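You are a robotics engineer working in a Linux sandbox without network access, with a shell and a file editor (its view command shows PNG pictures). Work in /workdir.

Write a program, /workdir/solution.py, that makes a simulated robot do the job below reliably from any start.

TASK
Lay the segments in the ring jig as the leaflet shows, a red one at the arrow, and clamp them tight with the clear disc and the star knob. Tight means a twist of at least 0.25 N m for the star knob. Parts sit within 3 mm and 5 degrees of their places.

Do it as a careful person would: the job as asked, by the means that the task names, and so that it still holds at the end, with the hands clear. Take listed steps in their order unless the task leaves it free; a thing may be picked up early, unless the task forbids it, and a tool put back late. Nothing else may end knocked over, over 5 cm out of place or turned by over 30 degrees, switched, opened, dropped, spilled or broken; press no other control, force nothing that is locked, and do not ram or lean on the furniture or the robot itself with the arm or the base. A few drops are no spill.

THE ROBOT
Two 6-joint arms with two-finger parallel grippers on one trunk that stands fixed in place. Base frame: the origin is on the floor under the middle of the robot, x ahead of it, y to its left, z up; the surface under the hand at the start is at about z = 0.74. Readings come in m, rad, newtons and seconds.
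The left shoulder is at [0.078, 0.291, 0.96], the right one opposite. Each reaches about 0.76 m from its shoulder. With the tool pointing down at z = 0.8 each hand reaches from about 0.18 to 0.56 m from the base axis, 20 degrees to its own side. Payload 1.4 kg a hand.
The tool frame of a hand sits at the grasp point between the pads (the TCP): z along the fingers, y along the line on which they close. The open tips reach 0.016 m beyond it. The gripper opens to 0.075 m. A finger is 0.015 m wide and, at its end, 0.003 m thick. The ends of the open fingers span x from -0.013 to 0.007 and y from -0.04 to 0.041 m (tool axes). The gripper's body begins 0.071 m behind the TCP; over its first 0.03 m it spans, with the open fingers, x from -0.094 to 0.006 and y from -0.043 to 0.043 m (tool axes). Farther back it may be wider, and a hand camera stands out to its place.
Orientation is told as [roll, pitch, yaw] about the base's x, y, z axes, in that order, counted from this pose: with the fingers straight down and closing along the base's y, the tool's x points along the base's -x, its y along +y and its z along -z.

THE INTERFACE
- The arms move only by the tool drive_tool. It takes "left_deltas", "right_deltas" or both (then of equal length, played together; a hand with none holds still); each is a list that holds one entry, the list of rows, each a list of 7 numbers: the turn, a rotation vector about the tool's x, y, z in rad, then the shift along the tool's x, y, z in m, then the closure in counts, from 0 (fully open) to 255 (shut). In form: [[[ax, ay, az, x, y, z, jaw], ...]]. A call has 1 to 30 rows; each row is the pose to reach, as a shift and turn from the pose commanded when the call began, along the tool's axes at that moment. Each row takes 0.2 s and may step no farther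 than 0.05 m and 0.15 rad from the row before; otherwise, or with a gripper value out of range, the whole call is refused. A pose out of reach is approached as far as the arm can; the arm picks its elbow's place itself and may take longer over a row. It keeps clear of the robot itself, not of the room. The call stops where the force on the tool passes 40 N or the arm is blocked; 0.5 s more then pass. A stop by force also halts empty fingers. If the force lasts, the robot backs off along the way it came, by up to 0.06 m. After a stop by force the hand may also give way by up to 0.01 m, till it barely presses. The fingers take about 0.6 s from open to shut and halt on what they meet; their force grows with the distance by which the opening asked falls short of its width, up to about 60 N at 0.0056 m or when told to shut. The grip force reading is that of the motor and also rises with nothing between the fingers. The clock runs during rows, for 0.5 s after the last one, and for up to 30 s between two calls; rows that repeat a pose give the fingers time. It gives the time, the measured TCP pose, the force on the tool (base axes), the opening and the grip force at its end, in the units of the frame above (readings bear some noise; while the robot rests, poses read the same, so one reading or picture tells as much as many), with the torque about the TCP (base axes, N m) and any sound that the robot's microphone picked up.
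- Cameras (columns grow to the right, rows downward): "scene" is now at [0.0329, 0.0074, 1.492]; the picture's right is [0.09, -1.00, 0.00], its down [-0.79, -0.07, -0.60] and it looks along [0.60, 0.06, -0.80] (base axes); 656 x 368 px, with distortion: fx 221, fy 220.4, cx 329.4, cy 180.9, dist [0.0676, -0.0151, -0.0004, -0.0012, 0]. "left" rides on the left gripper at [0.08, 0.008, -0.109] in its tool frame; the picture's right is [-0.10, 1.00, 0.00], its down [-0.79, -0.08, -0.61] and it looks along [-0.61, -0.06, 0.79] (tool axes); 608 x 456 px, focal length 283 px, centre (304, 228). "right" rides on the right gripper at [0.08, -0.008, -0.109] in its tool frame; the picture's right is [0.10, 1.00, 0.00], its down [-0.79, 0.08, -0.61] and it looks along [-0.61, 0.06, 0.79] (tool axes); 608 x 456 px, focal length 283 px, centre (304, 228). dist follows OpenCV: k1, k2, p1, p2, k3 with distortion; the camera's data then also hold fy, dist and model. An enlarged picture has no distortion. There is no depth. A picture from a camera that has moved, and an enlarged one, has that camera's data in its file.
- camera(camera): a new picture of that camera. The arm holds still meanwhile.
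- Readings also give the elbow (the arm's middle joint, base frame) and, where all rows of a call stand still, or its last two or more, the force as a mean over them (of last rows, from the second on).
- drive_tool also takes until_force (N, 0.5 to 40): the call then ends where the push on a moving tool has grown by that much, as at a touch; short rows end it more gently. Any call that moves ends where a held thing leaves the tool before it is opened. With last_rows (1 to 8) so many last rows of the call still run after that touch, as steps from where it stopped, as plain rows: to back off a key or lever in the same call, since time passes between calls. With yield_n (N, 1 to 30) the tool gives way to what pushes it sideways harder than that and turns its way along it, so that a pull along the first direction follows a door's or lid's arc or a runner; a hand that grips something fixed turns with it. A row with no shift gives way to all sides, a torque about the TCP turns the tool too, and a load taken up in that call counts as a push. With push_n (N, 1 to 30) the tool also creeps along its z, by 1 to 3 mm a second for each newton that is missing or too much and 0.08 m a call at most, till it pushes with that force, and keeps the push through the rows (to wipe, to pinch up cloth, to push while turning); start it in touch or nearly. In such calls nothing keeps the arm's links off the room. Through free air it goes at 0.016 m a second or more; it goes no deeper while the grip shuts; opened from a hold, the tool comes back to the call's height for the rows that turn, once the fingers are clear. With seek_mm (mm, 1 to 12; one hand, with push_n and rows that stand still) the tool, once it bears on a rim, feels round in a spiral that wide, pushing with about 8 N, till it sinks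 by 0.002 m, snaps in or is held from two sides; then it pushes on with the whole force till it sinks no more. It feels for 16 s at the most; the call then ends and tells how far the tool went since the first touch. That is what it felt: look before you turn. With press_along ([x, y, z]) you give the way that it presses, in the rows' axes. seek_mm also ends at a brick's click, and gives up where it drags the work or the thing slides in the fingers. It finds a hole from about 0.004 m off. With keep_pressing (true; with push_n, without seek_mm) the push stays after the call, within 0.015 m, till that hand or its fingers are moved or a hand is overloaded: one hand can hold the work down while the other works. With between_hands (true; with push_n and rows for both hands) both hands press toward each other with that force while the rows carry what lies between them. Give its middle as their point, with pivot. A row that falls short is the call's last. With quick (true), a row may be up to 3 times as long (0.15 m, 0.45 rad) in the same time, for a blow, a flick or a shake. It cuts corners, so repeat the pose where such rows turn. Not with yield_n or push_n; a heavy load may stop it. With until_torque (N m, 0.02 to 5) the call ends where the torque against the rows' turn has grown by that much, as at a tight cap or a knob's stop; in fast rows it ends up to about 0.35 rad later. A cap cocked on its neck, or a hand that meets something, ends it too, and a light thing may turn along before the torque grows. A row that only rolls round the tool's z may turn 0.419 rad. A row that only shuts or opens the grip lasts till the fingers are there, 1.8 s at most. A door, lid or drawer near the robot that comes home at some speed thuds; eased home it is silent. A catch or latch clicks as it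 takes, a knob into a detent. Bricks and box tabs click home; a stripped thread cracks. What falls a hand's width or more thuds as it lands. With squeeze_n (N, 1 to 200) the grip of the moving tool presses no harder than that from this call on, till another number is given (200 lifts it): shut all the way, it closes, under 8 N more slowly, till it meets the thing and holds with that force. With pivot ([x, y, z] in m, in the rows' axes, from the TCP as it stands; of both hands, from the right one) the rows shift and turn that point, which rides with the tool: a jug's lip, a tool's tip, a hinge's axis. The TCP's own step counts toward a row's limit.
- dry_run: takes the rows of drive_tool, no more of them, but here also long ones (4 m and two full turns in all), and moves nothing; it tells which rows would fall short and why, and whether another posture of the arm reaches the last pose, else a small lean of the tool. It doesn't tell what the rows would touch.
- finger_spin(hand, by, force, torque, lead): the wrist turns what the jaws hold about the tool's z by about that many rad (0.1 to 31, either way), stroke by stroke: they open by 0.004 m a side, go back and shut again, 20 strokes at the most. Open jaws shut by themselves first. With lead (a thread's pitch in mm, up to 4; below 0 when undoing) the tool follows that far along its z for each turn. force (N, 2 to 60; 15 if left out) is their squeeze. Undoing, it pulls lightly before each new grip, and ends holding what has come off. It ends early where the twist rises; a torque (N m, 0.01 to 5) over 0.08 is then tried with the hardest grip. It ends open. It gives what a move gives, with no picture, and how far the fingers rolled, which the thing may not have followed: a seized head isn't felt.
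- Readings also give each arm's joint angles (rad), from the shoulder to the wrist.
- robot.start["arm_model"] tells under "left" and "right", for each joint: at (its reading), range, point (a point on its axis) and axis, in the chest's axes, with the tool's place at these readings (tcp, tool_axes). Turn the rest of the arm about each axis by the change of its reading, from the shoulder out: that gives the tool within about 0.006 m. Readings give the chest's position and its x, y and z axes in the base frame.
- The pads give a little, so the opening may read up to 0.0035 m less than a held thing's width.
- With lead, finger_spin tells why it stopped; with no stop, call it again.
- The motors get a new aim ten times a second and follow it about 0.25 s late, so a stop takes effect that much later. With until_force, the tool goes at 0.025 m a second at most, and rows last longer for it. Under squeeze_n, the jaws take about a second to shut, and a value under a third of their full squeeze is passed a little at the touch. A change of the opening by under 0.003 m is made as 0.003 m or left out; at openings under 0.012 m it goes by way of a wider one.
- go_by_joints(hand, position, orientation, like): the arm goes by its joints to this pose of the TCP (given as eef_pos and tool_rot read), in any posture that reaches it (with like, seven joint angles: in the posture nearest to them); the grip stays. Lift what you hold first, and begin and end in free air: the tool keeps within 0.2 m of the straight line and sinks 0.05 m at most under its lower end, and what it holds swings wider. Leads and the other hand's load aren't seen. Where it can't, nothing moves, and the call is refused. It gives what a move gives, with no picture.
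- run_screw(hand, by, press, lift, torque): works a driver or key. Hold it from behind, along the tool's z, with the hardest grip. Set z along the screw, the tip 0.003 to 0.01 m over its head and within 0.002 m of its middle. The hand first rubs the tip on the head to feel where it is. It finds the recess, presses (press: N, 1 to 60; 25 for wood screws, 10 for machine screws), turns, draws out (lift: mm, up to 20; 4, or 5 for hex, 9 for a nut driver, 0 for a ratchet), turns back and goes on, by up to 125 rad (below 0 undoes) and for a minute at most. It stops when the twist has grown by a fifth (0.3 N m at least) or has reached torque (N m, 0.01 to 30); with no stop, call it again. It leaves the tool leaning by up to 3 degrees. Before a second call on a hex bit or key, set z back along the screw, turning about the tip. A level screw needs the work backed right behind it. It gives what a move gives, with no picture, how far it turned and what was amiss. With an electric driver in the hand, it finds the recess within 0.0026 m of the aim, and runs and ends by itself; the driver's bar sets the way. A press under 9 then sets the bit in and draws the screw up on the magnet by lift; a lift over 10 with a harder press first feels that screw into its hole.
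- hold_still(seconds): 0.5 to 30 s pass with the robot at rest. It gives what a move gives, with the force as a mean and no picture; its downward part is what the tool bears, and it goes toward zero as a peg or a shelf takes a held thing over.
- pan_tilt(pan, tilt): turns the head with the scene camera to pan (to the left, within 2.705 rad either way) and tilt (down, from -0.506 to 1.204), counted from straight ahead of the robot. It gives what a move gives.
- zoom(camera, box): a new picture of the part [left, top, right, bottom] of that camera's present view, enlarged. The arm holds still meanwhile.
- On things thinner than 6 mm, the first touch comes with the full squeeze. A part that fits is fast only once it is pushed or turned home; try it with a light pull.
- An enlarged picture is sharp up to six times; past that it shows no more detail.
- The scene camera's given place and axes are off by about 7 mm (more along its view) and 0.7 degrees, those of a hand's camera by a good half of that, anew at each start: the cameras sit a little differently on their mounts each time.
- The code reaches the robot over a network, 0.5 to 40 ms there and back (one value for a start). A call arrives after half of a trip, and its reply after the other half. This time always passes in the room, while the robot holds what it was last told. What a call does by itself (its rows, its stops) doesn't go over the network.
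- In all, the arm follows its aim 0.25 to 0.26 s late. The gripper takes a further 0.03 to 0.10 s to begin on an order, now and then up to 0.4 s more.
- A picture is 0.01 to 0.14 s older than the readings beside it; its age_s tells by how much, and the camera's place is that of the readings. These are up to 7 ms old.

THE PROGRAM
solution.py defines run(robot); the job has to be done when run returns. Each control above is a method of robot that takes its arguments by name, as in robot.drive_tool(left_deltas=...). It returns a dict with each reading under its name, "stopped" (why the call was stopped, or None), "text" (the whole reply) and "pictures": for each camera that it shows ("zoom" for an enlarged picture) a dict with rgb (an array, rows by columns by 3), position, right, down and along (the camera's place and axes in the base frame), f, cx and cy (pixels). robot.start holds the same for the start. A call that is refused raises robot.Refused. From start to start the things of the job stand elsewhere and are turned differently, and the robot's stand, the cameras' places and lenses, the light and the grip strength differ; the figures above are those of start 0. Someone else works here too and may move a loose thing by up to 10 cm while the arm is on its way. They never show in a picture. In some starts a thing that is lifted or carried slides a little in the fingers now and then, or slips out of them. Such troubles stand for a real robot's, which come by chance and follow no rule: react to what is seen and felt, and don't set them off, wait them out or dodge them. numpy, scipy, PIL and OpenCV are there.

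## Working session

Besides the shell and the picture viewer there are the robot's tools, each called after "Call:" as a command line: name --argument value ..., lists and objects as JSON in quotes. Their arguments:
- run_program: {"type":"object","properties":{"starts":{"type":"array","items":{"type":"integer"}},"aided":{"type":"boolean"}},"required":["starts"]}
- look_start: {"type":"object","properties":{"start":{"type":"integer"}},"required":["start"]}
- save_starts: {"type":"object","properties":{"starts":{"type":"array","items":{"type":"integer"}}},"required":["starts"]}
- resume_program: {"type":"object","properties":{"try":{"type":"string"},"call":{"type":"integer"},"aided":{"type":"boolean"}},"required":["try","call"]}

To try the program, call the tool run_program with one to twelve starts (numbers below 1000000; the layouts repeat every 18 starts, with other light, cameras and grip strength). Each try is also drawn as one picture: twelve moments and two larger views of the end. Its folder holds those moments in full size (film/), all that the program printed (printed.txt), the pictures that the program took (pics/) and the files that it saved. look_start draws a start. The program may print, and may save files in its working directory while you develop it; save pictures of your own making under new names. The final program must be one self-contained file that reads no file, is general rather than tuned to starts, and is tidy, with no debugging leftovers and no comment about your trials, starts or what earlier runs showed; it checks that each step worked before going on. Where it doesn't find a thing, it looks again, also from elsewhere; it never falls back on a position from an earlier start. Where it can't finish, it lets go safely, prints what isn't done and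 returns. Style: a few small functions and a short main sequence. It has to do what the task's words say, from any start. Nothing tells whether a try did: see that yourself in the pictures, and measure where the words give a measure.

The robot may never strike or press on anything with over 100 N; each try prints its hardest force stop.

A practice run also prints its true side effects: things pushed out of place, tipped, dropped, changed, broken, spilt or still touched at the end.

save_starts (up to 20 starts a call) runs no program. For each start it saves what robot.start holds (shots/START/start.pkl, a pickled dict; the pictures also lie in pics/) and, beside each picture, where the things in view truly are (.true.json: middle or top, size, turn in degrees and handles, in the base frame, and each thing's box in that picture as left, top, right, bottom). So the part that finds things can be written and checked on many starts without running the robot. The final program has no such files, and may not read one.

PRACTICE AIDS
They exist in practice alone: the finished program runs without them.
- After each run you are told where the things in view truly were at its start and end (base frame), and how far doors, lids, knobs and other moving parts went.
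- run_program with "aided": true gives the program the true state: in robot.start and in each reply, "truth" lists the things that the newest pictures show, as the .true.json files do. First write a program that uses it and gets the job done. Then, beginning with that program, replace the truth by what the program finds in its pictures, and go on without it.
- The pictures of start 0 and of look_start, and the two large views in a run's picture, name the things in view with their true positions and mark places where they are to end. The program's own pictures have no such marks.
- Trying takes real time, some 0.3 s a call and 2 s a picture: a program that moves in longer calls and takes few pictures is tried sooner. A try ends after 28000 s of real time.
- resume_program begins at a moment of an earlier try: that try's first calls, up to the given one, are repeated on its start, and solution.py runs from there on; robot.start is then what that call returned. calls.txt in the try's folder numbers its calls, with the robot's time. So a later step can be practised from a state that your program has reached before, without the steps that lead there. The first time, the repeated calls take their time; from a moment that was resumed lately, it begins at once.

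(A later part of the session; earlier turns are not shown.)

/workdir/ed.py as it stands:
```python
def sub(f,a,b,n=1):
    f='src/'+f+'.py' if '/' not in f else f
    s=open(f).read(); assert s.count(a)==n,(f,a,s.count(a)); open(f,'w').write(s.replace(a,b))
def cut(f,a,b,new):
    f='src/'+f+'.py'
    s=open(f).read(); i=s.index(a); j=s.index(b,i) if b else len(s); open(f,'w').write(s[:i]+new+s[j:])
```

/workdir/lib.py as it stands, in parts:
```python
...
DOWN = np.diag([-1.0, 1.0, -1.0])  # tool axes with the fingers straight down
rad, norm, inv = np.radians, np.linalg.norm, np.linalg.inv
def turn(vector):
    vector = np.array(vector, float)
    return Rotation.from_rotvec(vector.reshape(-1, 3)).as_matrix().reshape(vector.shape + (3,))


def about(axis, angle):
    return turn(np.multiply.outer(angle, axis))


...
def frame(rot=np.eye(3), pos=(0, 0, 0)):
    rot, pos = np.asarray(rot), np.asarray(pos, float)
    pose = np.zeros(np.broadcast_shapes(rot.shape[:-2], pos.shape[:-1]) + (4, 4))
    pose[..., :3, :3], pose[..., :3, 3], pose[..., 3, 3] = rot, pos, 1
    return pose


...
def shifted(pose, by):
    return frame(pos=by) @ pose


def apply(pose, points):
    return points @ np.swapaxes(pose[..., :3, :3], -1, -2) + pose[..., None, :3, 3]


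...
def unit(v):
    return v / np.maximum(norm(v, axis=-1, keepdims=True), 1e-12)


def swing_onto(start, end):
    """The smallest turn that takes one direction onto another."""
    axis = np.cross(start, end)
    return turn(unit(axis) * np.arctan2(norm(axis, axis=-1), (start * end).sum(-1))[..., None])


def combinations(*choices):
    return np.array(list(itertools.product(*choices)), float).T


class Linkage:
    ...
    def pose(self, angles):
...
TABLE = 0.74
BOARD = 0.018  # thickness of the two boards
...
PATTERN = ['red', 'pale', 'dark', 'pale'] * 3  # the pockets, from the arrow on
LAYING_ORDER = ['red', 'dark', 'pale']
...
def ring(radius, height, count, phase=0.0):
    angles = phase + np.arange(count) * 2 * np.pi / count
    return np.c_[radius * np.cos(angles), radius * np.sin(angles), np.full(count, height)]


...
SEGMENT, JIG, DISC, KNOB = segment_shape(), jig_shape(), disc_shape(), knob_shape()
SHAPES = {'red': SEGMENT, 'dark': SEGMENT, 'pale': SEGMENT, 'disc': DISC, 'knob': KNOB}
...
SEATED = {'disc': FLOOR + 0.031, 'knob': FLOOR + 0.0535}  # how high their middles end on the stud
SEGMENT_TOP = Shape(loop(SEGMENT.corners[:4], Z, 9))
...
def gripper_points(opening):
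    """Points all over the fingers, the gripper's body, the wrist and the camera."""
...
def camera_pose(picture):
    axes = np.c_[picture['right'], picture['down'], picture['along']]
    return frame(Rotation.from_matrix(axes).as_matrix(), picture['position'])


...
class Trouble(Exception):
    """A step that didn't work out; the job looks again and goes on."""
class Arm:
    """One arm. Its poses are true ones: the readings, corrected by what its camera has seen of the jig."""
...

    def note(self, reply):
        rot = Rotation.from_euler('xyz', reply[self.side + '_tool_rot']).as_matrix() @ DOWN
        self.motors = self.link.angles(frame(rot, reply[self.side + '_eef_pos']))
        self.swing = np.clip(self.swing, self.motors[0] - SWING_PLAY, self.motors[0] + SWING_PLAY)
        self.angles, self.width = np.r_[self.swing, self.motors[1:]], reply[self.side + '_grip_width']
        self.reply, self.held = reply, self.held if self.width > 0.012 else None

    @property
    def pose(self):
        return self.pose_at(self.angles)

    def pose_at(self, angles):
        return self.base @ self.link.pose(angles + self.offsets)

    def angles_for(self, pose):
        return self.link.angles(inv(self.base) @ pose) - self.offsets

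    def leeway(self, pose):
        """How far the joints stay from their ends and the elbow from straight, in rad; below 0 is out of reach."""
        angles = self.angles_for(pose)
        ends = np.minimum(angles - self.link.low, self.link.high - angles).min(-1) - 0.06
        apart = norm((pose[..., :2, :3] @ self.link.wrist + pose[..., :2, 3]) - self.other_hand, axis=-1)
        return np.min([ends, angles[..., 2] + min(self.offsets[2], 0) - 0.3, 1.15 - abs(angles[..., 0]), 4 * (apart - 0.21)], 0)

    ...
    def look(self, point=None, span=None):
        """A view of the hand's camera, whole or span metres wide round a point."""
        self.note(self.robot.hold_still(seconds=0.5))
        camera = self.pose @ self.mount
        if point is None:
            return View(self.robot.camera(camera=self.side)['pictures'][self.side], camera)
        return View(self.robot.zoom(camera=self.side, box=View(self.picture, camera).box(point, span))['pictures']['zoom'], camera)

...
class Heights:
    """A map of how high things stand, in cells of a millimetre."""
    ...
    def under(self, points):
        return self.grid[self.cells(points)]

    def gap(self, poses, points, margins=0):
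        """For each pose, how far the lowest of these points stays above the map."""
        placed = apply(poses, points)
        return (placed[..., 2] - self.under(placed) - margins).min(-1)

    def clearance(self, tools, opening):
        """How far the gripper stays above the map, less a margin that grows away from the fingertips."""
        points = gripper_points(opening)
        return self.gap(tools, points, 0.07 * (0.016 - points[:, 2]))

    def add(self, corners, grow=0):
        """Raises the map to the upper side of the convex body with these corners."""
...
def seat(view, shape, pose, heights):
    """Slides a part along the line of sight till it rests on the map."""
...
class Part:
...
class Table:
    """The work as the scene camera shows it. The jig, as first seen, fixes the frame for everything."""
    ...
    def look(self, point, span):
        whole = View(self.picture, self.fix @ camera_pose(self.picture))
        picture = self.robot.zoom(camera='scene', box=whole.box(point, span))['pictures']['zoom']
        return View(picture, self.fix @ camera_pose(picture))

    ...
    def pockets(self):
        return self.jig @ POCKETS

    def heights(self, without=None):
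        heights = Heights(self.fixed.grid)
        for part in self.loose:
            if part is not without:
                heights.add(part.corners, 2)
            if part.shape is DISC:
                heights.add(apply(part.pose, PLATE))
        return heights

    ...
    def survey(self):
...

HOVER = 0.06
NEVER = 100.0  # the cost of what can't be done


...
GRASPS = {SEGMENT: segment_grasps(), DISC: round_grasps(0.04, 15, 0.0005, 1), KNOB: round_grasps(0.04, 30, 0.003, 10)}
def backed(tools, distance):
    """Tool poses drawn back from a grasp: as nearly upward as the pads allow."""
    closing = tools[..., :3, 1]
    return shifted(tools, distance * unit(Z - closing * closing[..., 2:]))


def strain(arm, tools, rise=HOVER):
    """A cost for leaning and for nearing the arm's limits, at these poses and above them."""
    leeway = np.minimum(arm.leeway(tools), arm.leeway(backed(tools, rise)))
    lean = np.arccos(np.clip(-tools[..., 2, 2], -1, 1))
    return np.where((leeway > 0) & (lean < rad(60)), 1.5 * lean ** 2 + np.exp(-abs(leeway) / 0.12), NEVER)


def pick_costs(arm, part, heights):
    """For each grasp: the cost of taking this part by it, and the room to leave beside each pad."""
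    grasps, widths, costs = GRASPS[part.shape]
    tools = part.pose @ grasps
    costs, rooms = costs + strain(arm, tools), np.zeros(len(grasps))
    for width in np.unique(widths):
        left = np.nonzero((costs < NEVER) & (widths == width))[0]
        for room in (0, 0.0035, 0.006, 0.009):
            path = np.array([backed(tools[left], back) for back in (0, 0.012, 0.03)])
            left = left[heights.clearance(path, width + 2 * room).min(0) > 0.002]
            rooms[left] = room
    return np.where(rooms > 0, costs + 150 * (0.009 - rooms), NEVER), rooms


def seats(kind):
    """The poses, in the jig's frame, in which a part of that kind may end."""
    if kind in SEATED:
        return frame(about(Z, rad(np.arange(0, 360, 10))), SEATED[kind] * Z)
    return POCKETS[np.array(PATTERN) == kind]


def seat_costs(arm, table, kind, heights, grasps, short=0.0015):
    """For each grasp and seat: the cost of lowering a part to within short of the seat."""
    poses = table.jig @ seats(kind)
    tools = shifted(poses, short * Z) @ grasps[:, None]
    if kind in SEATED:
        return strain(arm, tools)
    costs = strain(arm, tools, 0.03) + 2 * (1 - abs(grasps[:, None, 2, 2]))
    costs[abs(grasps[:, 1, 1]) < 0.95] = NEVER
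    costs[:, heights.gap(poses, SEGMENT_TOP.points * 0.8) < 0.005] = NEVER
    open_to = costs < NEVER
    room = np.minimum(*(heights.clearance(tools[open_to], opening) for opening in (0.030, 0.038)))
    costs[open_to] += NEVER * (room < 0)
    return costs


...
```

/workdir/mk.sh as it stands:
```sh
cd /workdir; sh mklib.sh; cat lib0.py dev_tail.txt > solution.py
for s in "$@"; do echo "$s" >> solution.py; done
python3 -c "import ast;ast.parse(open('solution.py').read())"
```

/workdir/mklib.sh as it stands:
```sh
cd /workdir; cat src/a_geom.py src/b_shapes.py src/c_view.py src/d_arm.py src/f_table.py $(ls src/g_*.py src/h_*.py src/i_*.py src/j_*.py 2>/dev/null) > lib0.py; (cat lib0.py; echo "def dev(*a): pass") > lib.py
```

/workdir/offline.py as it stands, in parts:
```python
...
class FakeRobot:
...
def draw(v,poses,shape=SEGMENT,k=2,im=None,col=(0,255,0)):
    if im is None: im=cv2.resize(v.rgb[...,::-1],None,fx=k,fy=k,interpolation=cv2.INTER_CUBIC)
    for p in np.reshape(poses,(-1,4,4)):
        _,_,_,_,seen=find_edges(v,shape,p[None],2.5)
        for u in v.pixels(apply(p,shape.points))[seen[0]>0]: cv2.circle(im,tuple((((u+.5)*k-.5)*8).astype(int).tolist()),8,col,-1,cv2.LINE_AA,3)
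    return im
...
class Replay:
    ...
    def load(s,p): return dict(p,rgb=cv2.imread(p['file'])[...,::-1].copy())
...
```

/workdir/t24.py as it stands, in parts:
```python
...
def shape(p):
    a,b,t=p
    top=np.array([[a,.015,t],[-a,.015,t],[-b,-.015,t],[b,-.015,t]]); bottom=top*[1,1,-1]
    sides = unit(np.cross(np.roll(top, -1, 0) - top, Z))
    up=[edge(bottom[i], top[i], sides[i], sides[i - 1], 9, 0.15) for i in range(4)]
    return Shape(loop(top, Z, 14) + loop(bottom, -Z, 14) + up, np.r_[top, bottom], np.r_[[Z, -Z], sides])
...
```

View /workdir/v/a.png

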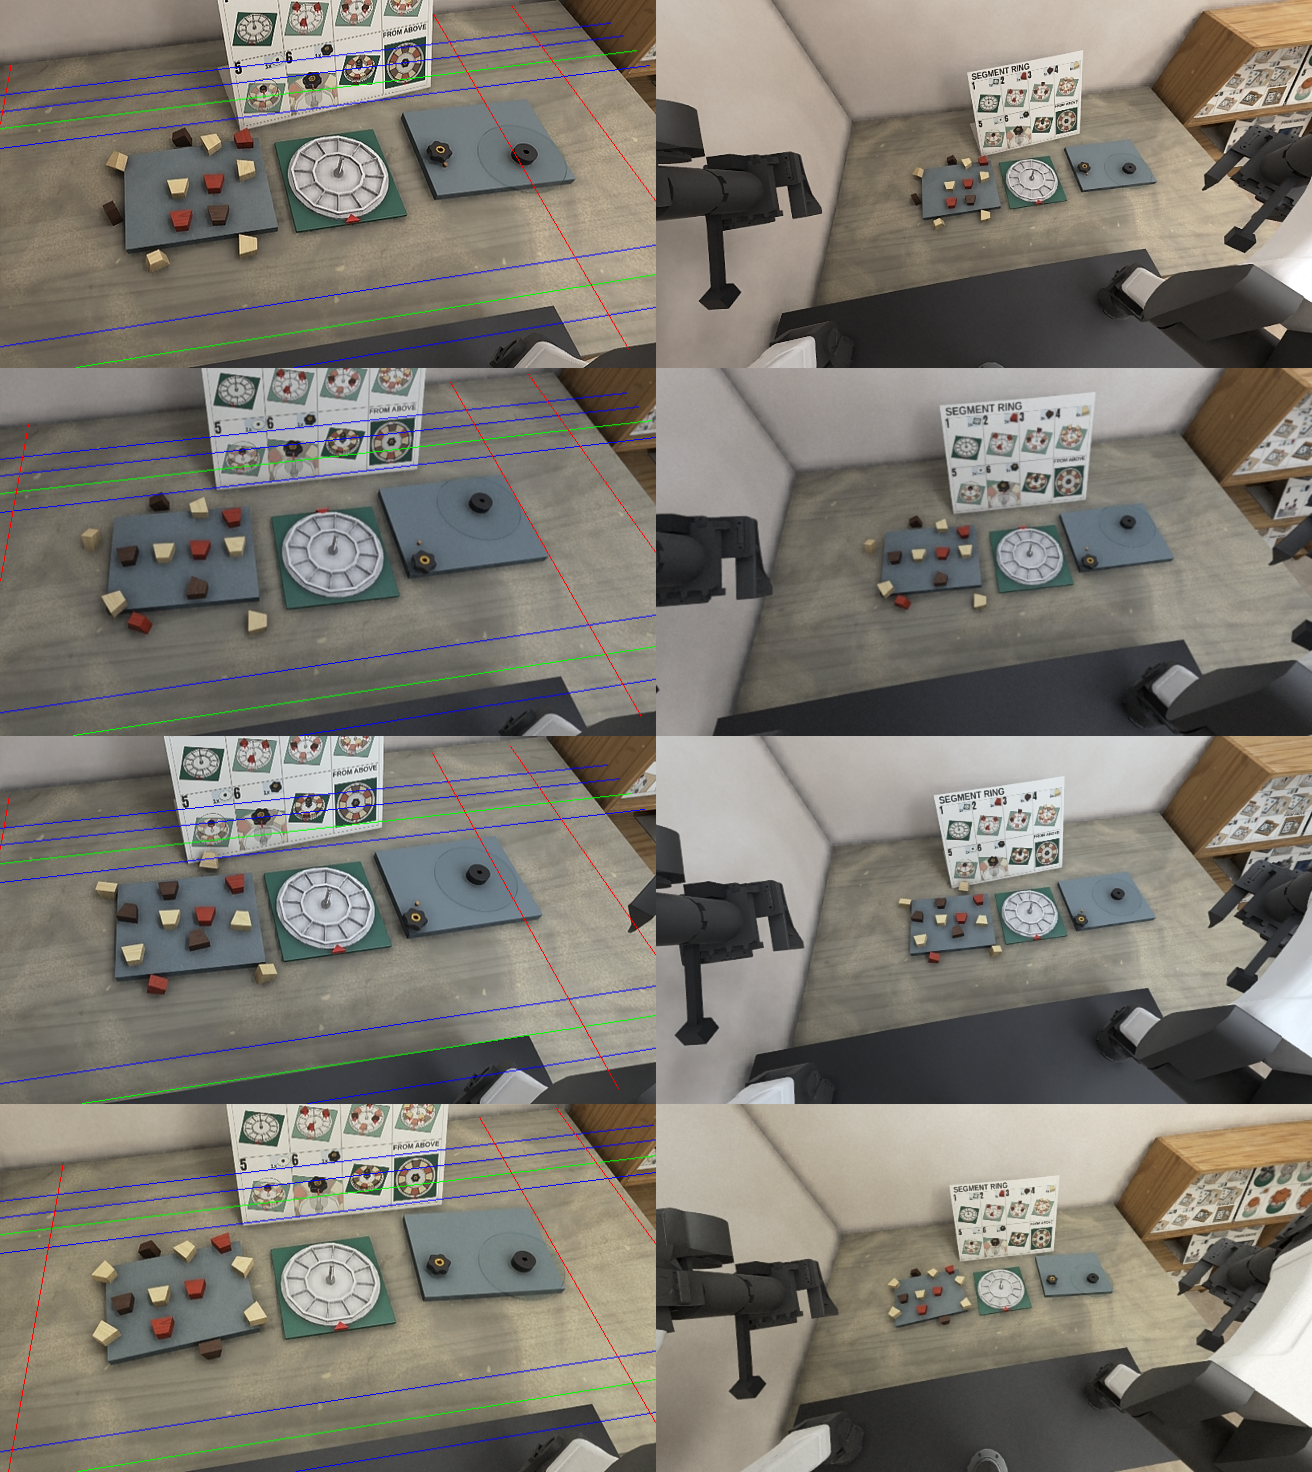

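```bash
cd /workdir; cat > t42.py <<'E'
from offline import *
np.set_printoptions(precision=3,suppress=True,linewidth=190)
C={19:[(983,155),(1081,133),(968,71),(1084,51)],24:[(951,513-368),(1087,499-368),(940,405-368),(1095,392-368)],32:[(951,888-736),(1061,868-736),(935,795-736),(1064,777-736)],35:[(959,1262-1104),(1055,1252-1104),(950,1185-1104),(1059,1175-1104)]}
for s,c in C.items():
    d=pickle.load(open(f'runs/010_start{s}/data.pkl','rb')); w=d['whole']; P=camera_pose(w)
    K=np.array([[w['f'],0,w['cx']],[0,w['fy'],w['cy']],[0,0,1]]); u=cv2.undistortPoints((np.array(c,float)-[656,0])[:,None],K,np.array(w['dist'],float))[:,0]
    rays=np.c_[u,np.ones(4)]@P[:3,:3].T; o=P[:3,3]
    f=[o+r*(TABLE-o[2])/r[2] for r in rays[:2]]; W=norm(f[0]-f[1]); al=unit(f[0]-f[1])
    rr=rays[2:]/-rays[2:,2:]; k=W/norm(rr[0]-rr[1]); t=o+rr*k; up=t.mean(0)-np.mean(f,0)
    print(s,f,W.round(3),up,np.degrees(np.arctan2(up[2],norm(up[:2]))).round(),w['position'])
E
python3 t42.py
```

```text
19 [array([ 0.621, -0.092,  0.74 ]), array([ 0.674, -0.514,  0.74 ])] 0.425 [0.157 0.025 0.257] 58.0 [ 0.027 -0.011  1.486]
24 [array([0.647, 0.004, 0.74 ]), array([ 0.64 , -0.431,  0.74 ])] 0.435 [ 0.18  -0.01   0.242] 53.0 [ 0.027 -0.011  1.486]
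32 [array([0.64 , 0.021, 0.74 ]), array([ 0.673, -0.395,  0.74 ])] 0.417 [0.159 0.007 0.253] 58.0 [ 0.027 -0.011  1.486]
35 [array([0.633, 0.013, 0.74 ]), array([ 0.625, -0.416,  0.74 ])] 0.429 [ 0.184 -0.007  0.241] 53.0 [ 0.027 -0.011  1.486]
```

```bash
cd /workdir; cp -r src src_025; python3 - <<'E'
from ed import *
cut('h_plan','def pick_costs','def seats','''def crowding(gaps, weight):
    """A cost for a gripper that passes things by less than its margins."""
    return np.where(gaps > -0.003, weight * np.maximum(0.002 - gaps, 0), NEVER)


def pick_costs(arm, part, heights):
    """For each grasp: the cost of taking this part by it, and the room to leave beside each pad."""
    grasps, widths, holds = GRASPS[part.shape]
    tools, rooms = part.pose @ grasps, np.array([0.0035, 0.006, 0.009])
    costs, gaps = holds + strain(arm, tools), np.full((len(grasps), len(rooms)), -1.0)
    for width in np.unique(widths):
        left = np.nonzero((costs < NEVER) & (widths == width))[0]
        for i, room in enumerate(rooms):
            path = np.array([backed(tools[left], back) for back in (0, 0.012, 0.03)])
            gaps[left, i] = heights.clearance(path, width + 2 * room).min(0)
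            left = left[gaps[left, i] > -0.003]
    costs = costs[:, None] + 150 * (rooms.max() - rooms) + crowding(gaps, 1000)
    return costs.min(1), rooms[costs.argmin(1)]


''')
cut('h_plan','def seat_costs',None,'''def seat_costs(arm, table, kind, heights, grasps):
    """For each grasp and seat: the cost of lowering a part into the seat."""
    poses = table.jig @ seats(kind)
    tools = poses @ grasps[:, None]
    if kind in SEATED:
        return strain(arm, tools)
    costs = strain(arm, tools, 0.04) + 2 * (1 - abs(grasps[:, None, 2, 2]))
    costs[abs(grasps[:, 1, 1]) < 0.95] = NEVER
    costs[:, heights.gap(poses, SEGMENT_TOP.points * 0.8) < 0.005] = NEVER
    able = costs < NEVER
    costs[able] += crowding(np.minimum(*(heights.clearance(tools[able], opening) for opening in (0.030, 0.038))), 300)
    return costs


def upright(pose):
    """A segment is alike on both sides: this is its pose with z upward."""
    return pose if pose[2, 2] > 0 else pose @ frame(DOWN)


def rest_places(arms, table, kind, heights):
    """Free places and turns for a part to lie flat, each with the cost of bringing it to its seat from there."""
    spots = combinations(np.arange(0.29, 0.56, 0.015), np.arange(-0.45, 0.3, 0.015), [0]).T
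    patch = np.concatenate([ring(radius, 0, 60) for radius in np.arange(0, 0.085 if kind == 'disc' else 0.05, 0.008)])
    levels = heights.under(spots[:, None] + patch)
    spots[:, 2] = levels[:, 0]
    spots = spots[(np.ptp(levels, axis=1) < 0.001) & (levels[:, 0] < TABLE + BOARD + 0.001)]
    spots = spots[np.argsort(norm(spots[:, :2] - BETWEEN_ARMS, axis=1))[:90:9]]
    places = frame(about(Z, rad(np.arange(0, 360, 15))), spots[:, None])
    grasps, _, holds = GRASPS[SHAPES[kind]]
    costs = np.full(places.shape[:2], 10.0)
    for arm in arms:
        laying = holds + seat_costs(arm, table, kind, heights, grasps).min(1)
        best = np.argsort(laying)[:60]
        costs = np.minimum(costs, (strain(arm, shifted(places, 0.01 * Z)[:, :, None] @ grasps[best]) + laying[best]).min(-1))
    costs = np.max([np.roll(costs, step, 1) for step in (-1, 0, 1)], 0) + 2 * norm(spots[:, None, :2] - BETWEEN_ARMS, axis=-1)
    return places.reshape(-1, 4, 4), costs.ravel()


def plan_release(arm, shape, grasps, widths, costs, rests, heights):
    """The best of these grasps for setting a part down, flat or so that it tips flat: cost, index and tool pose."""
    ways = ((0, np.pi), rad([0, 12, 24, 32, 40])) if shape is SEGMENT else ([0], [0])
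    index, flip, tip = combinations(range(len(grasps)), *ways)
    index = index.astype(int)
    tools = frame(about(Y, flip)) @ grasps[index]
    tools = frame(turn(unit(np.cross(tools[:, :3, 2], -Z)) * tip[:, None])) @ tools
    tools = shifted(tools, np.outer(-apply(tools @ inv(grasps[index]), shape.corners)[..., 2].min(1), Z))
    lean, drop = np.arccos(np.clip(-tools[:, 2, 2], -1, 1)), np.ones(len(tools))
    for width in np.unique(widths):
        these = (widths[index] == width) & (lean < rad(60))
        drop[these] = np.maximum(0.002 - Heights().clearance(shifted(tools[these], TABLE * Z), width + 0.01), 0)
    costs = costs[index] + 2 * tip + lean ** 2 + 400 * drop
    best = np.argsort(costs)[:40]
    tools = rests[0][:, None] @ shifted(tools, np.outer(drop, Z))[best]
    costs = costs[best] + rests[1][:, None] + strain(arm, tools)
    for place, way in zip(*np.unravel_index(np.argsort(costs, None)[:1500], costs.shape)):
        path = np.array([backed(tools[place, way], back) for back in (0, 0.03)])
        if costs[place, way] < NEVER and heights.clearance(path, widths[index[best[way]]] + 0.01).min() > 0.001:
            return costs[place, way], index[best[way]], tools[place, way]
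    return NEVER, None, None


Move = collections.namedtuple('Move', 'cost arm part grasp width room')


def plan_move(arms, table, parts, whim):
    """The best way to lay one of these parts at once, or else to set one down so that it can be laid from there.
    whim varies the choice."""
    picks, moves = [], []
    for part in parts:
        part.pose = upright(part.pose)
        heights = table.heights(without=part)
        for arm in arms:
            costs, rooms = pick_costs(arm, part, heights)
            able = np.nonzero(costs < NEVER)[0]
            if len(able):
                grasps, widths, _ = (each[able] for each in GRASPS[part.shape])
                picks.append((arm, part, heights, grasps, widths, costs[able] + whim * np.random.rand(len(able)), rooms[able]))
    for arm, part, heights, grasps, widths, costs, rooms in picks:
        if part.kind == table.due:
            totals = costs + seat_costs(arm, table, part.kind, heights, grasps).min(1)
            i = totals.argmin()
            moves.append(Move(totals[i], arm, part, grasps[i], widths[i], rooms[i]))
    if min([move.cost for move in moves], default=NEVER) > 2.5:
        rests = {kind: rest_places(arms, table, kind, table.heights()) for kind in {part.kind for part in parts}}
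        for arm, part, heights, grasps, widths, costs, rooms in picks:
            cost, i, _ = plan_release(arm, part.shape, grasps, widths, costs, rests[part.kind], heights)
            if cost < NEVER:
                moves.append(Move(cost + 1, arm, part, grasps[i], widths[i], rooms[i]))
    return min((move for move in moves if move.cost < NEVER), key=lambda move: move.cost, default=None)


def choose_move(arms, table, whim):
    """First what lies astray on the jig, then a part that is due, or else one that is in its way."""
    def near(places):
        return [part for part in table.loose if any(norm((part.pose - place)[:2, 3]) < 0.095 for place in places)]

    due = [part for part in table.loose if part.kind == table.due]
    for parts in (near([table.jig]), due, near([part.pose for part in due])):
        if move := plan_move(arms, table, parts, whim):
            return move
    raise Trouble(f'no {table.due} part can be taken')
''')
sub('h_plan',"HOVER = 0.06\n","HOVER = 0.06\nBETWEEN_ARMS = np.array([0.34, 0])\n")
sub('f_table',"""    def heights(self, without=None):""",'''    @property
    def due(self):
        """The kind of part that the leaflet asks for next."""
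        missing = [colour for pocket, colour in enumerate(PATTERN) if pocket not in self.filled]
        return 'knob' if self.topmost else min(missing, key=LAYING_ORDER.index, default='disc')

    def heights(self, without=None):''')
E
cat > t21.py <<'E'
from offline import *
import time,sys
np.set_printoptions(precision=3,suppress=True,linewidth=190)
start=pickle.load(open('shots/0/start.pkl','rb'))
class R: start=start
def play(T,arms):
    out=[]
    for step in range(40):
        if T.due=='knob' and T.topmost.kind=='knob': break
        try: m=choose_move(arms,T,0)
        except Trouble as e: out.append(f'STUCK {e}'); break
        tool=m.part.pose@m.grasp; lean=np.degrees(np.arccos(-tool[2,2])); k=m.part.kind
        o=f'{k[:1] if m.part.shape is SEGMENT else k}{m.arm.side[0].upper()} c{m.cost:.1f} w{m.width*1e3:.0f}'+(f' r{m.room*1e3:.0f}' if m.room<.009 else '')+f' l{lean:.0f}'
        T.loose.remove(m.part); H=T.heights(); c=seat_costs(m.arm,T,k,H,m.grasp[None])[0]
        if c.min()<NEVER and k==T.due:
            if k in SEATED: T.topmost=Part(k,T.jig@seats(k)[0])
            else: p=np.nonzero(np.array(PATTERN)==k)[0][c.argmin()]; T.filled.append(p); T.fixed.add(apply(T.pockets[p],SEGMENT.corners)); o+=f'>{p}({c.min():.1f})'
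        else:
            c,i,tool=plan_release(m.arm,m.part.shape,m.grasp[None],np.array([m.width]),np.zeros(1),rest_places(arms,T,k,H),H)
            p=upright(tool@inv(m.grasp)); tip=np.degrees(np.arccos(min(p[2,2],1))); drop=apply(p,m.part.shape.corners)[:,2].min()-H.under(p[:3,3])
            p=frame(swing_onto(p[:3,2],Z)@p[:3,:3],[*p[:2,3],H.under(p[:3,3])+.01]); T.loose.append(Part(k,p))
            o+=f'>{p[:2,3].round(2)}'+(f' tip{tip:.0f} drop{drop*1e3:.0f} l{np.degrees(np.arccos(-tool[2,2])):.0f}' if tip>1 or drop>.0005 else '')
        out.append(o)
    return out
if __name__=='__main__':
  for s in map(int,sys.argv[1:]):
    d=pickle.load(open(f'runs/010_start{s}/data.pkl','rb')); r=FakeRobot(d)
    T=Table(r); T.survey(); arms=[Arm(R,x) for x in('left','right')]; t0=time.time(); out=play(T,arms)
    print(s,len(out),f'{time.time()-t0:.0f}s',' | '.join(out))
E
sh mk.sh; python3 t21.py 32 21 > /tmp/a & python3 t21.py 24 28 > /tmp/b; wait; cat /tmp/a /tmp/b
```

```text
32 19 4s rR c1.4 w30 l15>4(0.3) | rR c1.8 w30 l23>0(0.5) | rL c4.9 w30 l27>[0.34 0.  ] tip40 drop0 l27 | rR c1.0 w30 l7>8(0.1) | dR c1.0 w30 l8>10(0.0) | dL c2.5 w30 l0>[0.34 0.  ] | dR c0.9 w30 l0>2(0.0) | dL c3.4 w30 l23>[0.34 0.  ] | dR c1.1 w30 l8>6(0.2) | pR c0.9 w30 l8>11(0.0) | pR c2.3 w30 l30>3(0.7) | pR c2.3 w30 l30>5(0.7) | pR c4.9 w30 l27>[0.34 0.  ] tip40 drop-0 l27 | pR c0.9 w30 l0>9(0.1) | pL c5.6 w38 l30>[0.34 0.  ] tip40 drop0 l20 | pR c1.0 w30 l7>1(0.0) | pR c7.6 w30 r4 l48>7(0.3) | discR c0.2 w40 l0 | knobR c0.1 w40 l0
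21 21 4s rR c1.7 w30 l23>8(0.5) | rR c1.7 w30 l23>4(0.5) | rR c4.5 w38 l30>[0.34 0.  ] tip12 drop0 l18 | rR c0.8 w30 l0>0(0.0) | dR c1.2 w30 l15>2(0.2) | dL c3.5 w30 l23>[0.34 0.  ] | dR c0.9 w30 l0>10(0.0) | dL c5.6 w30 r6 l27>[ 0.34 -0.03] tip40 drop0 l28 | dR c1.0 w30 lnan>6(0.1) | pR c0.9 w30 l7>1(0.0) | pR c1.4 w30 l15>3(0.2) | pL c2.5 w30 l7>[0.34 0.  ] | pR c0.9 w30 l0>11(0.0) | pL c3.2 w30 l23>[0.34 0.  ] | pR c1.0 w30 l8>9(0.1) | pL c4.7 w30 l27>[0.34 0.  ] tip40 drop0 l27 | pR c1.0 w30 l8>5(0.1) | pL c6.1 w20 l23>[0.34 0.  ] tip40 drop0 l50 | pR c1.0 w30 l0>7(0.1) | discR c0.2 w40 l0 | knobR c0.1 w40 l0
24 20 4s rR c1.7 w30 l23>8(0.5) | rR c1.7 w30 l22>0(0.4) | rL c6.4 w20 l8>[ 0.29 -0.12] tip40 drop0 l50 | rR c1.2 w30 l15>4(0.2) | dR c1.0 w30 l8>6(0.0) | dL c2.5 w30 l0>[0.32 0.03] | dR c0.9 w30 l0>2(0.1) | dL c4.9 w30 l33>[0.32 0.03] tip40 drop0 l20 | dR c1.1 w30 l8>10(0.0) | pR c0.8 w30 l0>5(0.0) | pR c1.2 w30 l15>9(0.2) | pL c2.4 w30 l0>[0.32 0.  ] | pR c0.9 w30 l0>3(0.0) | pL c2.5 w30 l0>[0.32 0.  ] | pR c0.9 w30 l0>1(0.0) | pR c3.0 w30 l38>7(1.1) | pL c6.4 w20 l7>[0.44 0.  ] tip40 drop-0 l50 | pR c1.0 w30 l8>11(0.1) | discR c0.1 w40 l0 | knobR c0.0 w40 l0
28 3 0s rL c1.4 w30 l15>0(0.3) | rL c1.7 w30 l22>8(0.6) | STUCK no red part can be taken/workdir/t21.py:12: RuntimeWarning: invalid value encountered in arccos
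  tool=m.part.pose@m.grasp; lean=np.degrees(np.arccos(-tool[2,2])); k=m.part.kind
```

```bash
cd /workdir; cat > t40.py <<'E'
from offline import *
import sys
np.set_printoptions(precision=3,suppress=True,linewidth=190)
start=pickle.load(open('shots/0/start.pkl','rb'))
class R: start=start
d=pickle.load(open(f'runs/010_start{sys.argv[1]}/data.pkl','rb')); r=FakeRobot(d); T=Table(r); T.dev=[]; T.survey()
arms=[Arm(R,x) for x in('left','right')]
print(''.join(p.kind[0] for p in T.loose))
p=max([p for p in T.loose if p.kind=='red'],key=lambda p:p.pose[0,3]); print(p.kind,p.pose)
v=T.look(p.pose[:3,3],.3); cv2.imwrite('v/a.png',draw(v,p.pose,k=1.5))
H=T.heights(p)
p.pose=upright(p.pose)
for a in arms:
    g,w,c=GRASPS[SEGMENT]; t=p.pose@g; s=strain(a,t); ok=s<NEVER
    for wi in np.unique(w):
        m=ok&(w==wi)
        if m.any():
            cl=H.clearance(t[m],wi+.007); i=cl.argmax(); print(a.side,wi,m.sum(),cl.max(),t[m][i][:3,2],s[m][i])
        else: print(a.side,wi,'none')
E
python3 t40.py 28
```

```text
dkrrrdddpppppp
red [[ 0.562  0.    -0.827  0.618]
 [ 0.827  0.     0.562  0.046]
 [ 0.    -1.    -0.     0.755]
 [ 0.     0.     0.     1.   ]]
left 0.02 none
left 0.03 none
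left 0.038 29 -0.00910863655714821 [ 0.413 -0.281 -0.866] 1.2053055601969942
right 0.02 32 -0.014413309466619107 [ 0.398  0.585 -0.707] 1.262384571803737
right 0.03 none
right 0.038 none
```

View /workdir/v/a.png

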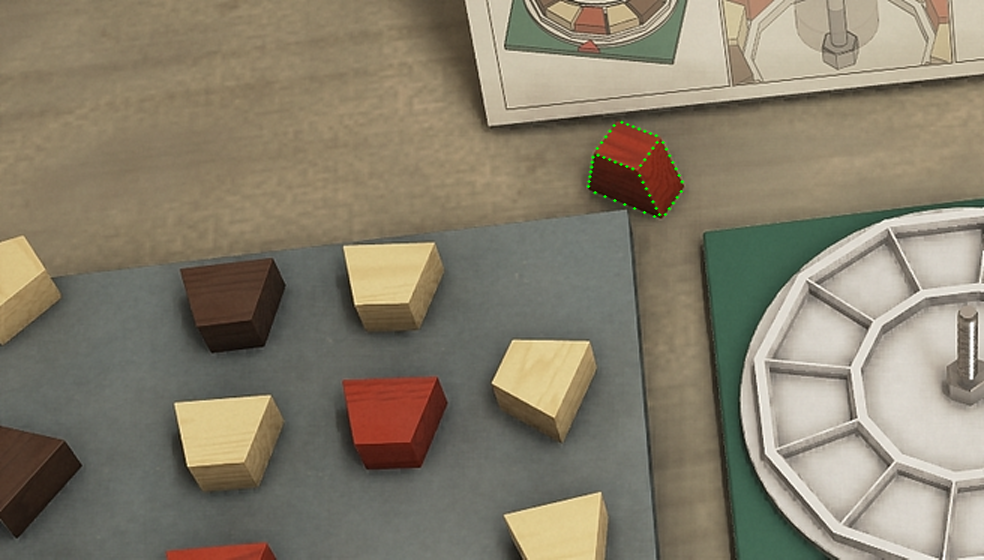

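```bash
cd /workdir; cat >> t40.py <<'E'
for a in arms:
    g,w,c=GRASPS[SEGMENT]; t=p.pose@g; s=strain(a,t); seen=set()
    for i in np.nonzero(s<NEVER)[0]:
        pts=gripper_points(w[i]+.007); P=apply(t[i],pts); gap=P[:,2]-H.under(P)-.07*(.016-pts[:,2]); j=gap.argmin()
        key=(w[i],*t[i][:3,2].round(2),*t[i][:3,0].round(2))
        if key not in seen: seen.add(key); print(a.side,w[i],'z',t[i][:3,2].round(2),'x',t[i][:3,0].round(2),f'{gap[j]:.3f}',pts[j],P[j],H.under(P[j]),f'{a.leeway(t[i]):.2f}')
E
python3 t40.py 28 | tail -n +12
```

```text
left 0.038 z [ 0.41 -0.28 -0.87] x [-0.72  0.49 -0.5 ] -0.011 [ 0.112  0.    -0.092] [0.489 0.134 0.775] 0.7780014 0.20
left 0.038 z [ 0.5  -0.34 -0.79] x [-0.66  0.45 -0.61] -0.032 [ 0.112  0.    -0.092] [0.487 0.135 0.754] 0.77800137 0.56
left 0.038 z [ 0.58 -0.4  -0.71] x [-0.58  0.4  -0.71] -0.052 [ 0.112  0.    -0.092] [0.487 0.136 0.733] 0.7780014 0.76
left 0.038 z [ 0.66 -0.45 -0.61] x [-0.5   0.34 -0.79] -0.073 [ 0.112  0.    -0.092] [0.489 0.134 0.712] 0.7780014 0.76
right 0.02 z [ 0.4   0.58 -0.71] x [-0.4  -0.58 -0.71] -0.022 [ 0.112  0.032 -0.092] [ 0.5   -0.072  0.75 ] 0.764 0.31
right 0.02 z [ 0.45  0.66 -0.61] x [-0.34 -0.5  -0.79] -0.043 [ 0.112  0.032 -0.092] [ 0.501 -0.07   0.728] 0.764 0.57
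```

```bash
cd /workdir; python3 - <<'E'
from ed import *
cut('h_plan','def choose_move',None,'''def in_the_way(arms, table, part):
    """The other parts that lie near the hand in the best grasp of this one."""
    costs = np.min([pick_costs(arm, part, table.fixed)[0] for arm in arms], 0)
    hand = apply(part.pose @ GRASPS[part.shape][0][costs.argmin()], gripper_points(0.05))
    return [other for other in table.loose if other is not part and norm(hand - other.pose[:3, 3], axis=1).min() < 0.04]


def choose_move(arms, table, whim):
    """First what lies astray on the jig, then a part that is due, or else one that is in its way."""
    astray = [part for part in table.loose if norm((part.pose - table.jig)[:2, 3]) < 0.09]
    due = [part for part in table.loose if part.kind == table.due]
    move = plan_move(arms, table, astray, whim) or plan_move(arms, table, due, whim) \\
        or plan_move(arms, table, [other for part in due for other in in_the_way(arms, table, part)], whim)
    if not move:
        raise Trouble(f'no {table.due} part can be taken')
    return move
''')
E
sed -i 's/np.arccos(-tool\[2,2\])/np.arccos(min(1,-tool[2,2]))/g' t21.py; sh mk.sh; python3 t21.py 28 19 20 > /tmp/a & python3 t21.py 33 35 > /tmp/b; wait; cat /tmp/a /tmp/b
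```

```text
28 3 0s rL c1.4 w30 l15>0(0.3) | rL c1.7 w30 l22>8(0.6) | STUCK no red part can be taken
19 19 4s rR c1.0 w30 l7>4(0.1) | rR c1.3 w30 l15>0(0.3) | rR c3.3 w30 l23>[0.32 0.02] | rR c0.9 w30 l0>8(0.1) | dR c0.9 w30 l7>2(0.0) | dL c4.8 w30 l40>[0.32 0.02] tip32 drop0 l21 | dR c1.0 w30 l7>6(0.1) | dL c5.2 w30 l33>[ 0.43 -0.06] tip40 drop0 l20 | dR c0.9 w30 l8>10(0.0) | pR c0.8 w30 l0>11(0.0) | pR c1.0 w30 l8>9(0.0) | pR c1.8 w30 l22>3(0.5) | pR c2.2 w30 l30>7(0.7) | pL c3.0 w30 l28>[0.32 0.  ] | pR c0.9 w30 l0>1(0.0) | pL c6.0 w20 l15>[0.32 0.  ] tip40 drop0 l50 | pR c0.9 w30 l0>5(0.1) | discR c0.1 w40 l0 | knobR c0.1 w40 l0
20 40 10s rL c2.3 w30 l30>0(0.8) | rL c2.3 w30 l30>8(0.8) | rL c4.5 w30 l38>[0.29 0.03] tip12 drop0 l26 | rL c2.9 w30 l15>[0.29 0.03] | rL c2.9 w30 l15>[0.29 0.03] | rL c2.9 w30 l15>[0.29 0.03] | rL c2.9 w30 l15>[0.29 0.03] | rL c2.9 w30 l15>[0.29 0.03] | rL c2.9 w30 l15>[0.29 0.03] | rL c2.9 w30 l15>[0.29 0.03] | rL c2.9 w30 l15>[0.29 0.03] | rL c2.9 w30 l15>[0.29 0.03] | rL c2.9 w30 l15>[0.29 0.03] | rL c2.9 w30 l15>[0.29 0.03] | rL c2.9 w30 l15>[0.29 0.03] | rL c2.9 w30 l15>[0.29 0.03] | rL c2.9 w30 l15>[0.29 0.03] | rL c2.9 w30 l15>[0.29 0.03] | rL c2.9 w30 l15>[0.29 0.03] | rL c2.9 w30 l15>[0.29 0.03] | rL c2.9 w30 l15>[0.29 0.03] | rL c2.9 w30 l15>[0.29 0.03] | rL c2.9 w30 l15>[0.29 0.03] | rL c2.9 w30 l15>[0.29 0.03] | rL c2.9 w30 l15>[0.29 0.03] | rL c2.9 w30 l15>[0.29 0.03] | rL c2.9 w30 l15>[0.29 0.03] | rL c2.9 w30 l15>[0.29 0.03] | rL c2.9 w30 l15>[0.29 0.03] | rL c2.9 w30 l15>[0.29 0.03] | rL c2.9 w30 l15>[0.29 0.03] | rL c2.9 w30 l15>[0.29 0.03] | rL c2.9 w30 l15>[0.29 0.03] | rL c2.9 w30 l15>[0.29 0.03] | rL c2.9 w30 l15>[0.29 0.03] | rL c2.9 w30 l15>[0.29 0.03] | rL c2.9 w30 l15>[0.29 0.03] | rL c2.9 w30 l15>[0.29 0.03] | rL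 c2.9 w30 l15>[0.29 0.03] | rL c2.9 w30 l15>[0.29 0.03]
33 17 4s rL c2.1 w30 l22>8(1.0) | rR c3.3 w30 l30>0(1.1) | rL c6.0 w20 l15>[ 0.32 -0.04] tip40 drop0 l50 | rR c1.0 w30 l0>4(0.1) | dL c1.1 w30 l7>10(0.2) | dR c1.8 w30 l23>2(0.5) | dL c3.5 w30 l22>[ 0.32 -0.04] | dR c1.2 w30 l8>6(0.3) | pL c1.1 w30 l8>11(0.2) | pR c1.1 w30 l8>3(0.0) | pL c1.7 w30 l23>9(0.6) | pR c1.7 w30 l22>5(0.5) | pL c2.8 w30 l38>7(1.1) | pL c6.0 w20 l7>[0.32 0.  ] tip40 drop0 l50 | pR c0.9 w30 l0>1(0.0) | discR c0.1 w40 l0 | knobR c0.1 w40 l0
35 20 5s rL c2.2 w30 l30>8(0.7) | rL c2.4 w30 l0>[0.34 0.  ] | rR c0.8 w30 l0>0(0.0) | rL c4.2 w30 l37>[0.34 0.  ] tip12 drop0 l26 | rR c1.0 w30 l8>4(0.1) | dL c2.2 w30 l22>10(1.1) | dL c4.8 w30 l33>[0.34 0.  ] tip40 drop0 l20 | dR c1.0 w30 l0>2(0.0) | dL c6.0 w38 l15>[0.34 0.  ] tip40 drop0 l35 | dR c1.0 w30 l0>6(0.2) | pR c0.9 w30 l8>1(0.0) | pL c2.0 w30 l15>11(0.7) | pL c2.0 w30 l23>9(0.9) | pL c2.4 w30 l0>[0.34 0.  ] | pR c0.9 w30 l0>3(0.0) | pL c2.9 w30 l38>7(1.2) | pL c3.2 w30 l23>[0.34 0.  ] tip12 drop0 l10 | pR c1.0 w30 l8>5(0.1) | discR c0.1 w40 l0 | knobR c0.1 w40 l0
```

```bash
cd /workdir; python3 - <<'E'
from ed import *
sub('h_plan',"""        costs = np.minimum(costs, (strain(arm, shifted(places, 0.01 * Z)[:, :, None] @ grasps[best]) + laying[best]).min(-1))
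""","""        tools = shifted(places, 0.01 * Z)[:, :, None] @ grasps[best]
        totals = strain(arm, tools) + laying[best]
        tools = np.take_along_axis(tools, totals.argmin(-1)[..., None, None, None], 2)[:, :, 0]
        costs = np.minimum(costs, totals.min(-1) + crowding(heights.clearance(tools, 0.048), 1000))
""")
E
sh mk.sh; python3 t21.py 20 | cut -c1-700; cat > t43.py <<'E'
from t21 import *
d=pickle.load(open(f'runs/010_start28/data.pkl','rb')); T=Table(FakeRobot(d)); T.survey(); arms=[Arm(R,x) for x in('left','right')]; play(T,arms)
p=[p for p in T.loose if p.kind=='red'][0]
print([pick_costs(a,p,T.fixed)[0].min() for a in arms],[(o.kind,o.pose[:3,3]) for o in in_the_way(arms,T,p)])
H=T.fixed
for a in arms:
    g,w,c=GRASPS[SEGMENT]; t=p.pose@g; s=strain(a,t)
    for i in np.nonzero(s<NEVER)[0][:8]:
        pts=gripper_points(w[i]+.007); P=apply(t[i],pts); gap=P[:,2]-H.under(P)-.07*(.016-pts[:,2]); j=gap.argmin()
        print(a.side,w[i],'z',t[i][:3,2].round(2),f'{gap[j]:.3f}',pts[j],P[j],H.under(P[j]),f'{a.leeway(t[i]):.2f}')
E
python3 t43.py
```

```text
20 20 4s rL c2.3 w30 l30>0(0.8) | rL c2.3 w30 l30>8(0.8) | rL c4.5 w30 l38>[0.29 0.03] tip12 drop0 l26 | rR c1.2 w30 l7>4(0.1) | dR c1.4 w30 l15>2(0.2) | dL c2.9 w30 l0>[0.3  0.05] | dR c1.3 w30 l8>10(0.1) | dL c2.9 w30 l8>[0.3  0.05] | dR c1.1 w30 l8>6(0.2) | pR c0.9 w30 l0>1(0.0) | pR c2.2 w30 l15>7(0.5) | pL c2.4 w30 l30>9(0.8) | pL c2.5 w30 l8>[0.34 0.  ] | pR c0.9 w30 l0>3(0.0) | pL c2.9 w30 l29>[0.34 0.  ] | pR c0.9 w30 l0>11(0.0) | pL c3.0 w30 l15>[0.34 0.  ] | pR c1.0 w30 l8>5(0.1) | discR c0.2 w40 l0 | knobR c0.1 w40 l0
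[np.float64(102.13413983881387), np.float64(101.78233489691459)] []
left 0.038 z [ 0.41 -0.28 -0.87] -0.006 [ 0.007 -0.025  0.016] [0.595 0.031 0.734] 0.74 0.20
left 0.038 z [ 0.41 -0.28 -0.87] -0.009 [ 0.007 -0.025  0.016] [0.596 0.03  0.731] 0.74 0.18
left 0.038 z [ 0.41 -0.28 -0.87] -0.005 [ 0.007 -0.025  0.016] [0.597 0.03  0.735] 0.74 0.15
left 0.038 z [ 0.5  -0.34 -0.79] -0.012 [ 0.112 -0.032 -0.092] [0.469 0.109 0.754] 0.758 0.56
left 0.038 z [ 0.5  -0.34 -0.79] -0.014 [ 0.112 -0.032 -0.092] [0.471 0.108 0.751] 0.758 0.54
left 0.038 z [ 0.5  -0.34 -0.79] -0.007 [ 0.112 -0.032 -0.092] [0.469 0.109 0.759] 0.758 0.55
left 0.038 z [ 0.5  -0.34 -0.79] -0.009 [ 0.112 -0.032 -0.092] [0.471 0.107 0.756] 0.758 0.53
left 0.038 z [ 0.5  -0.34 -0.79] -0.012 [ 0.112 -0.032 -0.092] [0.473 0.106 0.753] 0.758 0.51
right 0.02 z [ 0.4   0.58 -0.71] -0.022 [ 0.112  0.032 -0.092] [ 0.5   -0.072  0.75 ] 0.764 0.31
right 0.02 z [ 0.4   0.58 -0.71] -0.024 [ 0.112  0.032 -0.092] [ 0.501 -0.07   0.748] 0.764 0.29
right 0.02 z [ 0.4   0.58 -0.71] -0.026 [ 0.112  0.032 -0.092] [ 0.502 -0.068  0.745] 0.764 0.26
right 0.02 z [ 0.4   0.58 -0.71] -0.029 [ 0.112  0.032 -0.092] [ 0.504 -0.066  0.743] 0.764 0.23
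right 0.02 z [ 0.4   0.58 -0.71] -0.019 [ 0.112  0.032 -0.092] [ 0.501 -0.07   0.752] 0.764 0.28
right 0.02 z [ 0.4   0.58 -0.71] -0.021 [ 0.112  0.032 -0.092] [ 0.502 -0.068  0.75 ] 0.764 0.26
right 0.02 z [ 0.4   0.58 -0.71] -0.024 [ 0.112  0.032 -0.092] [ 0.504 -0.066  0.748] 0.764 0.23
right 0.02 z [ 0.4   0.58 -0.71] -0.026 [ 0.112  0.032 -0.092] [ 0.505 -0.064  0.745] 0.764 0.19
```

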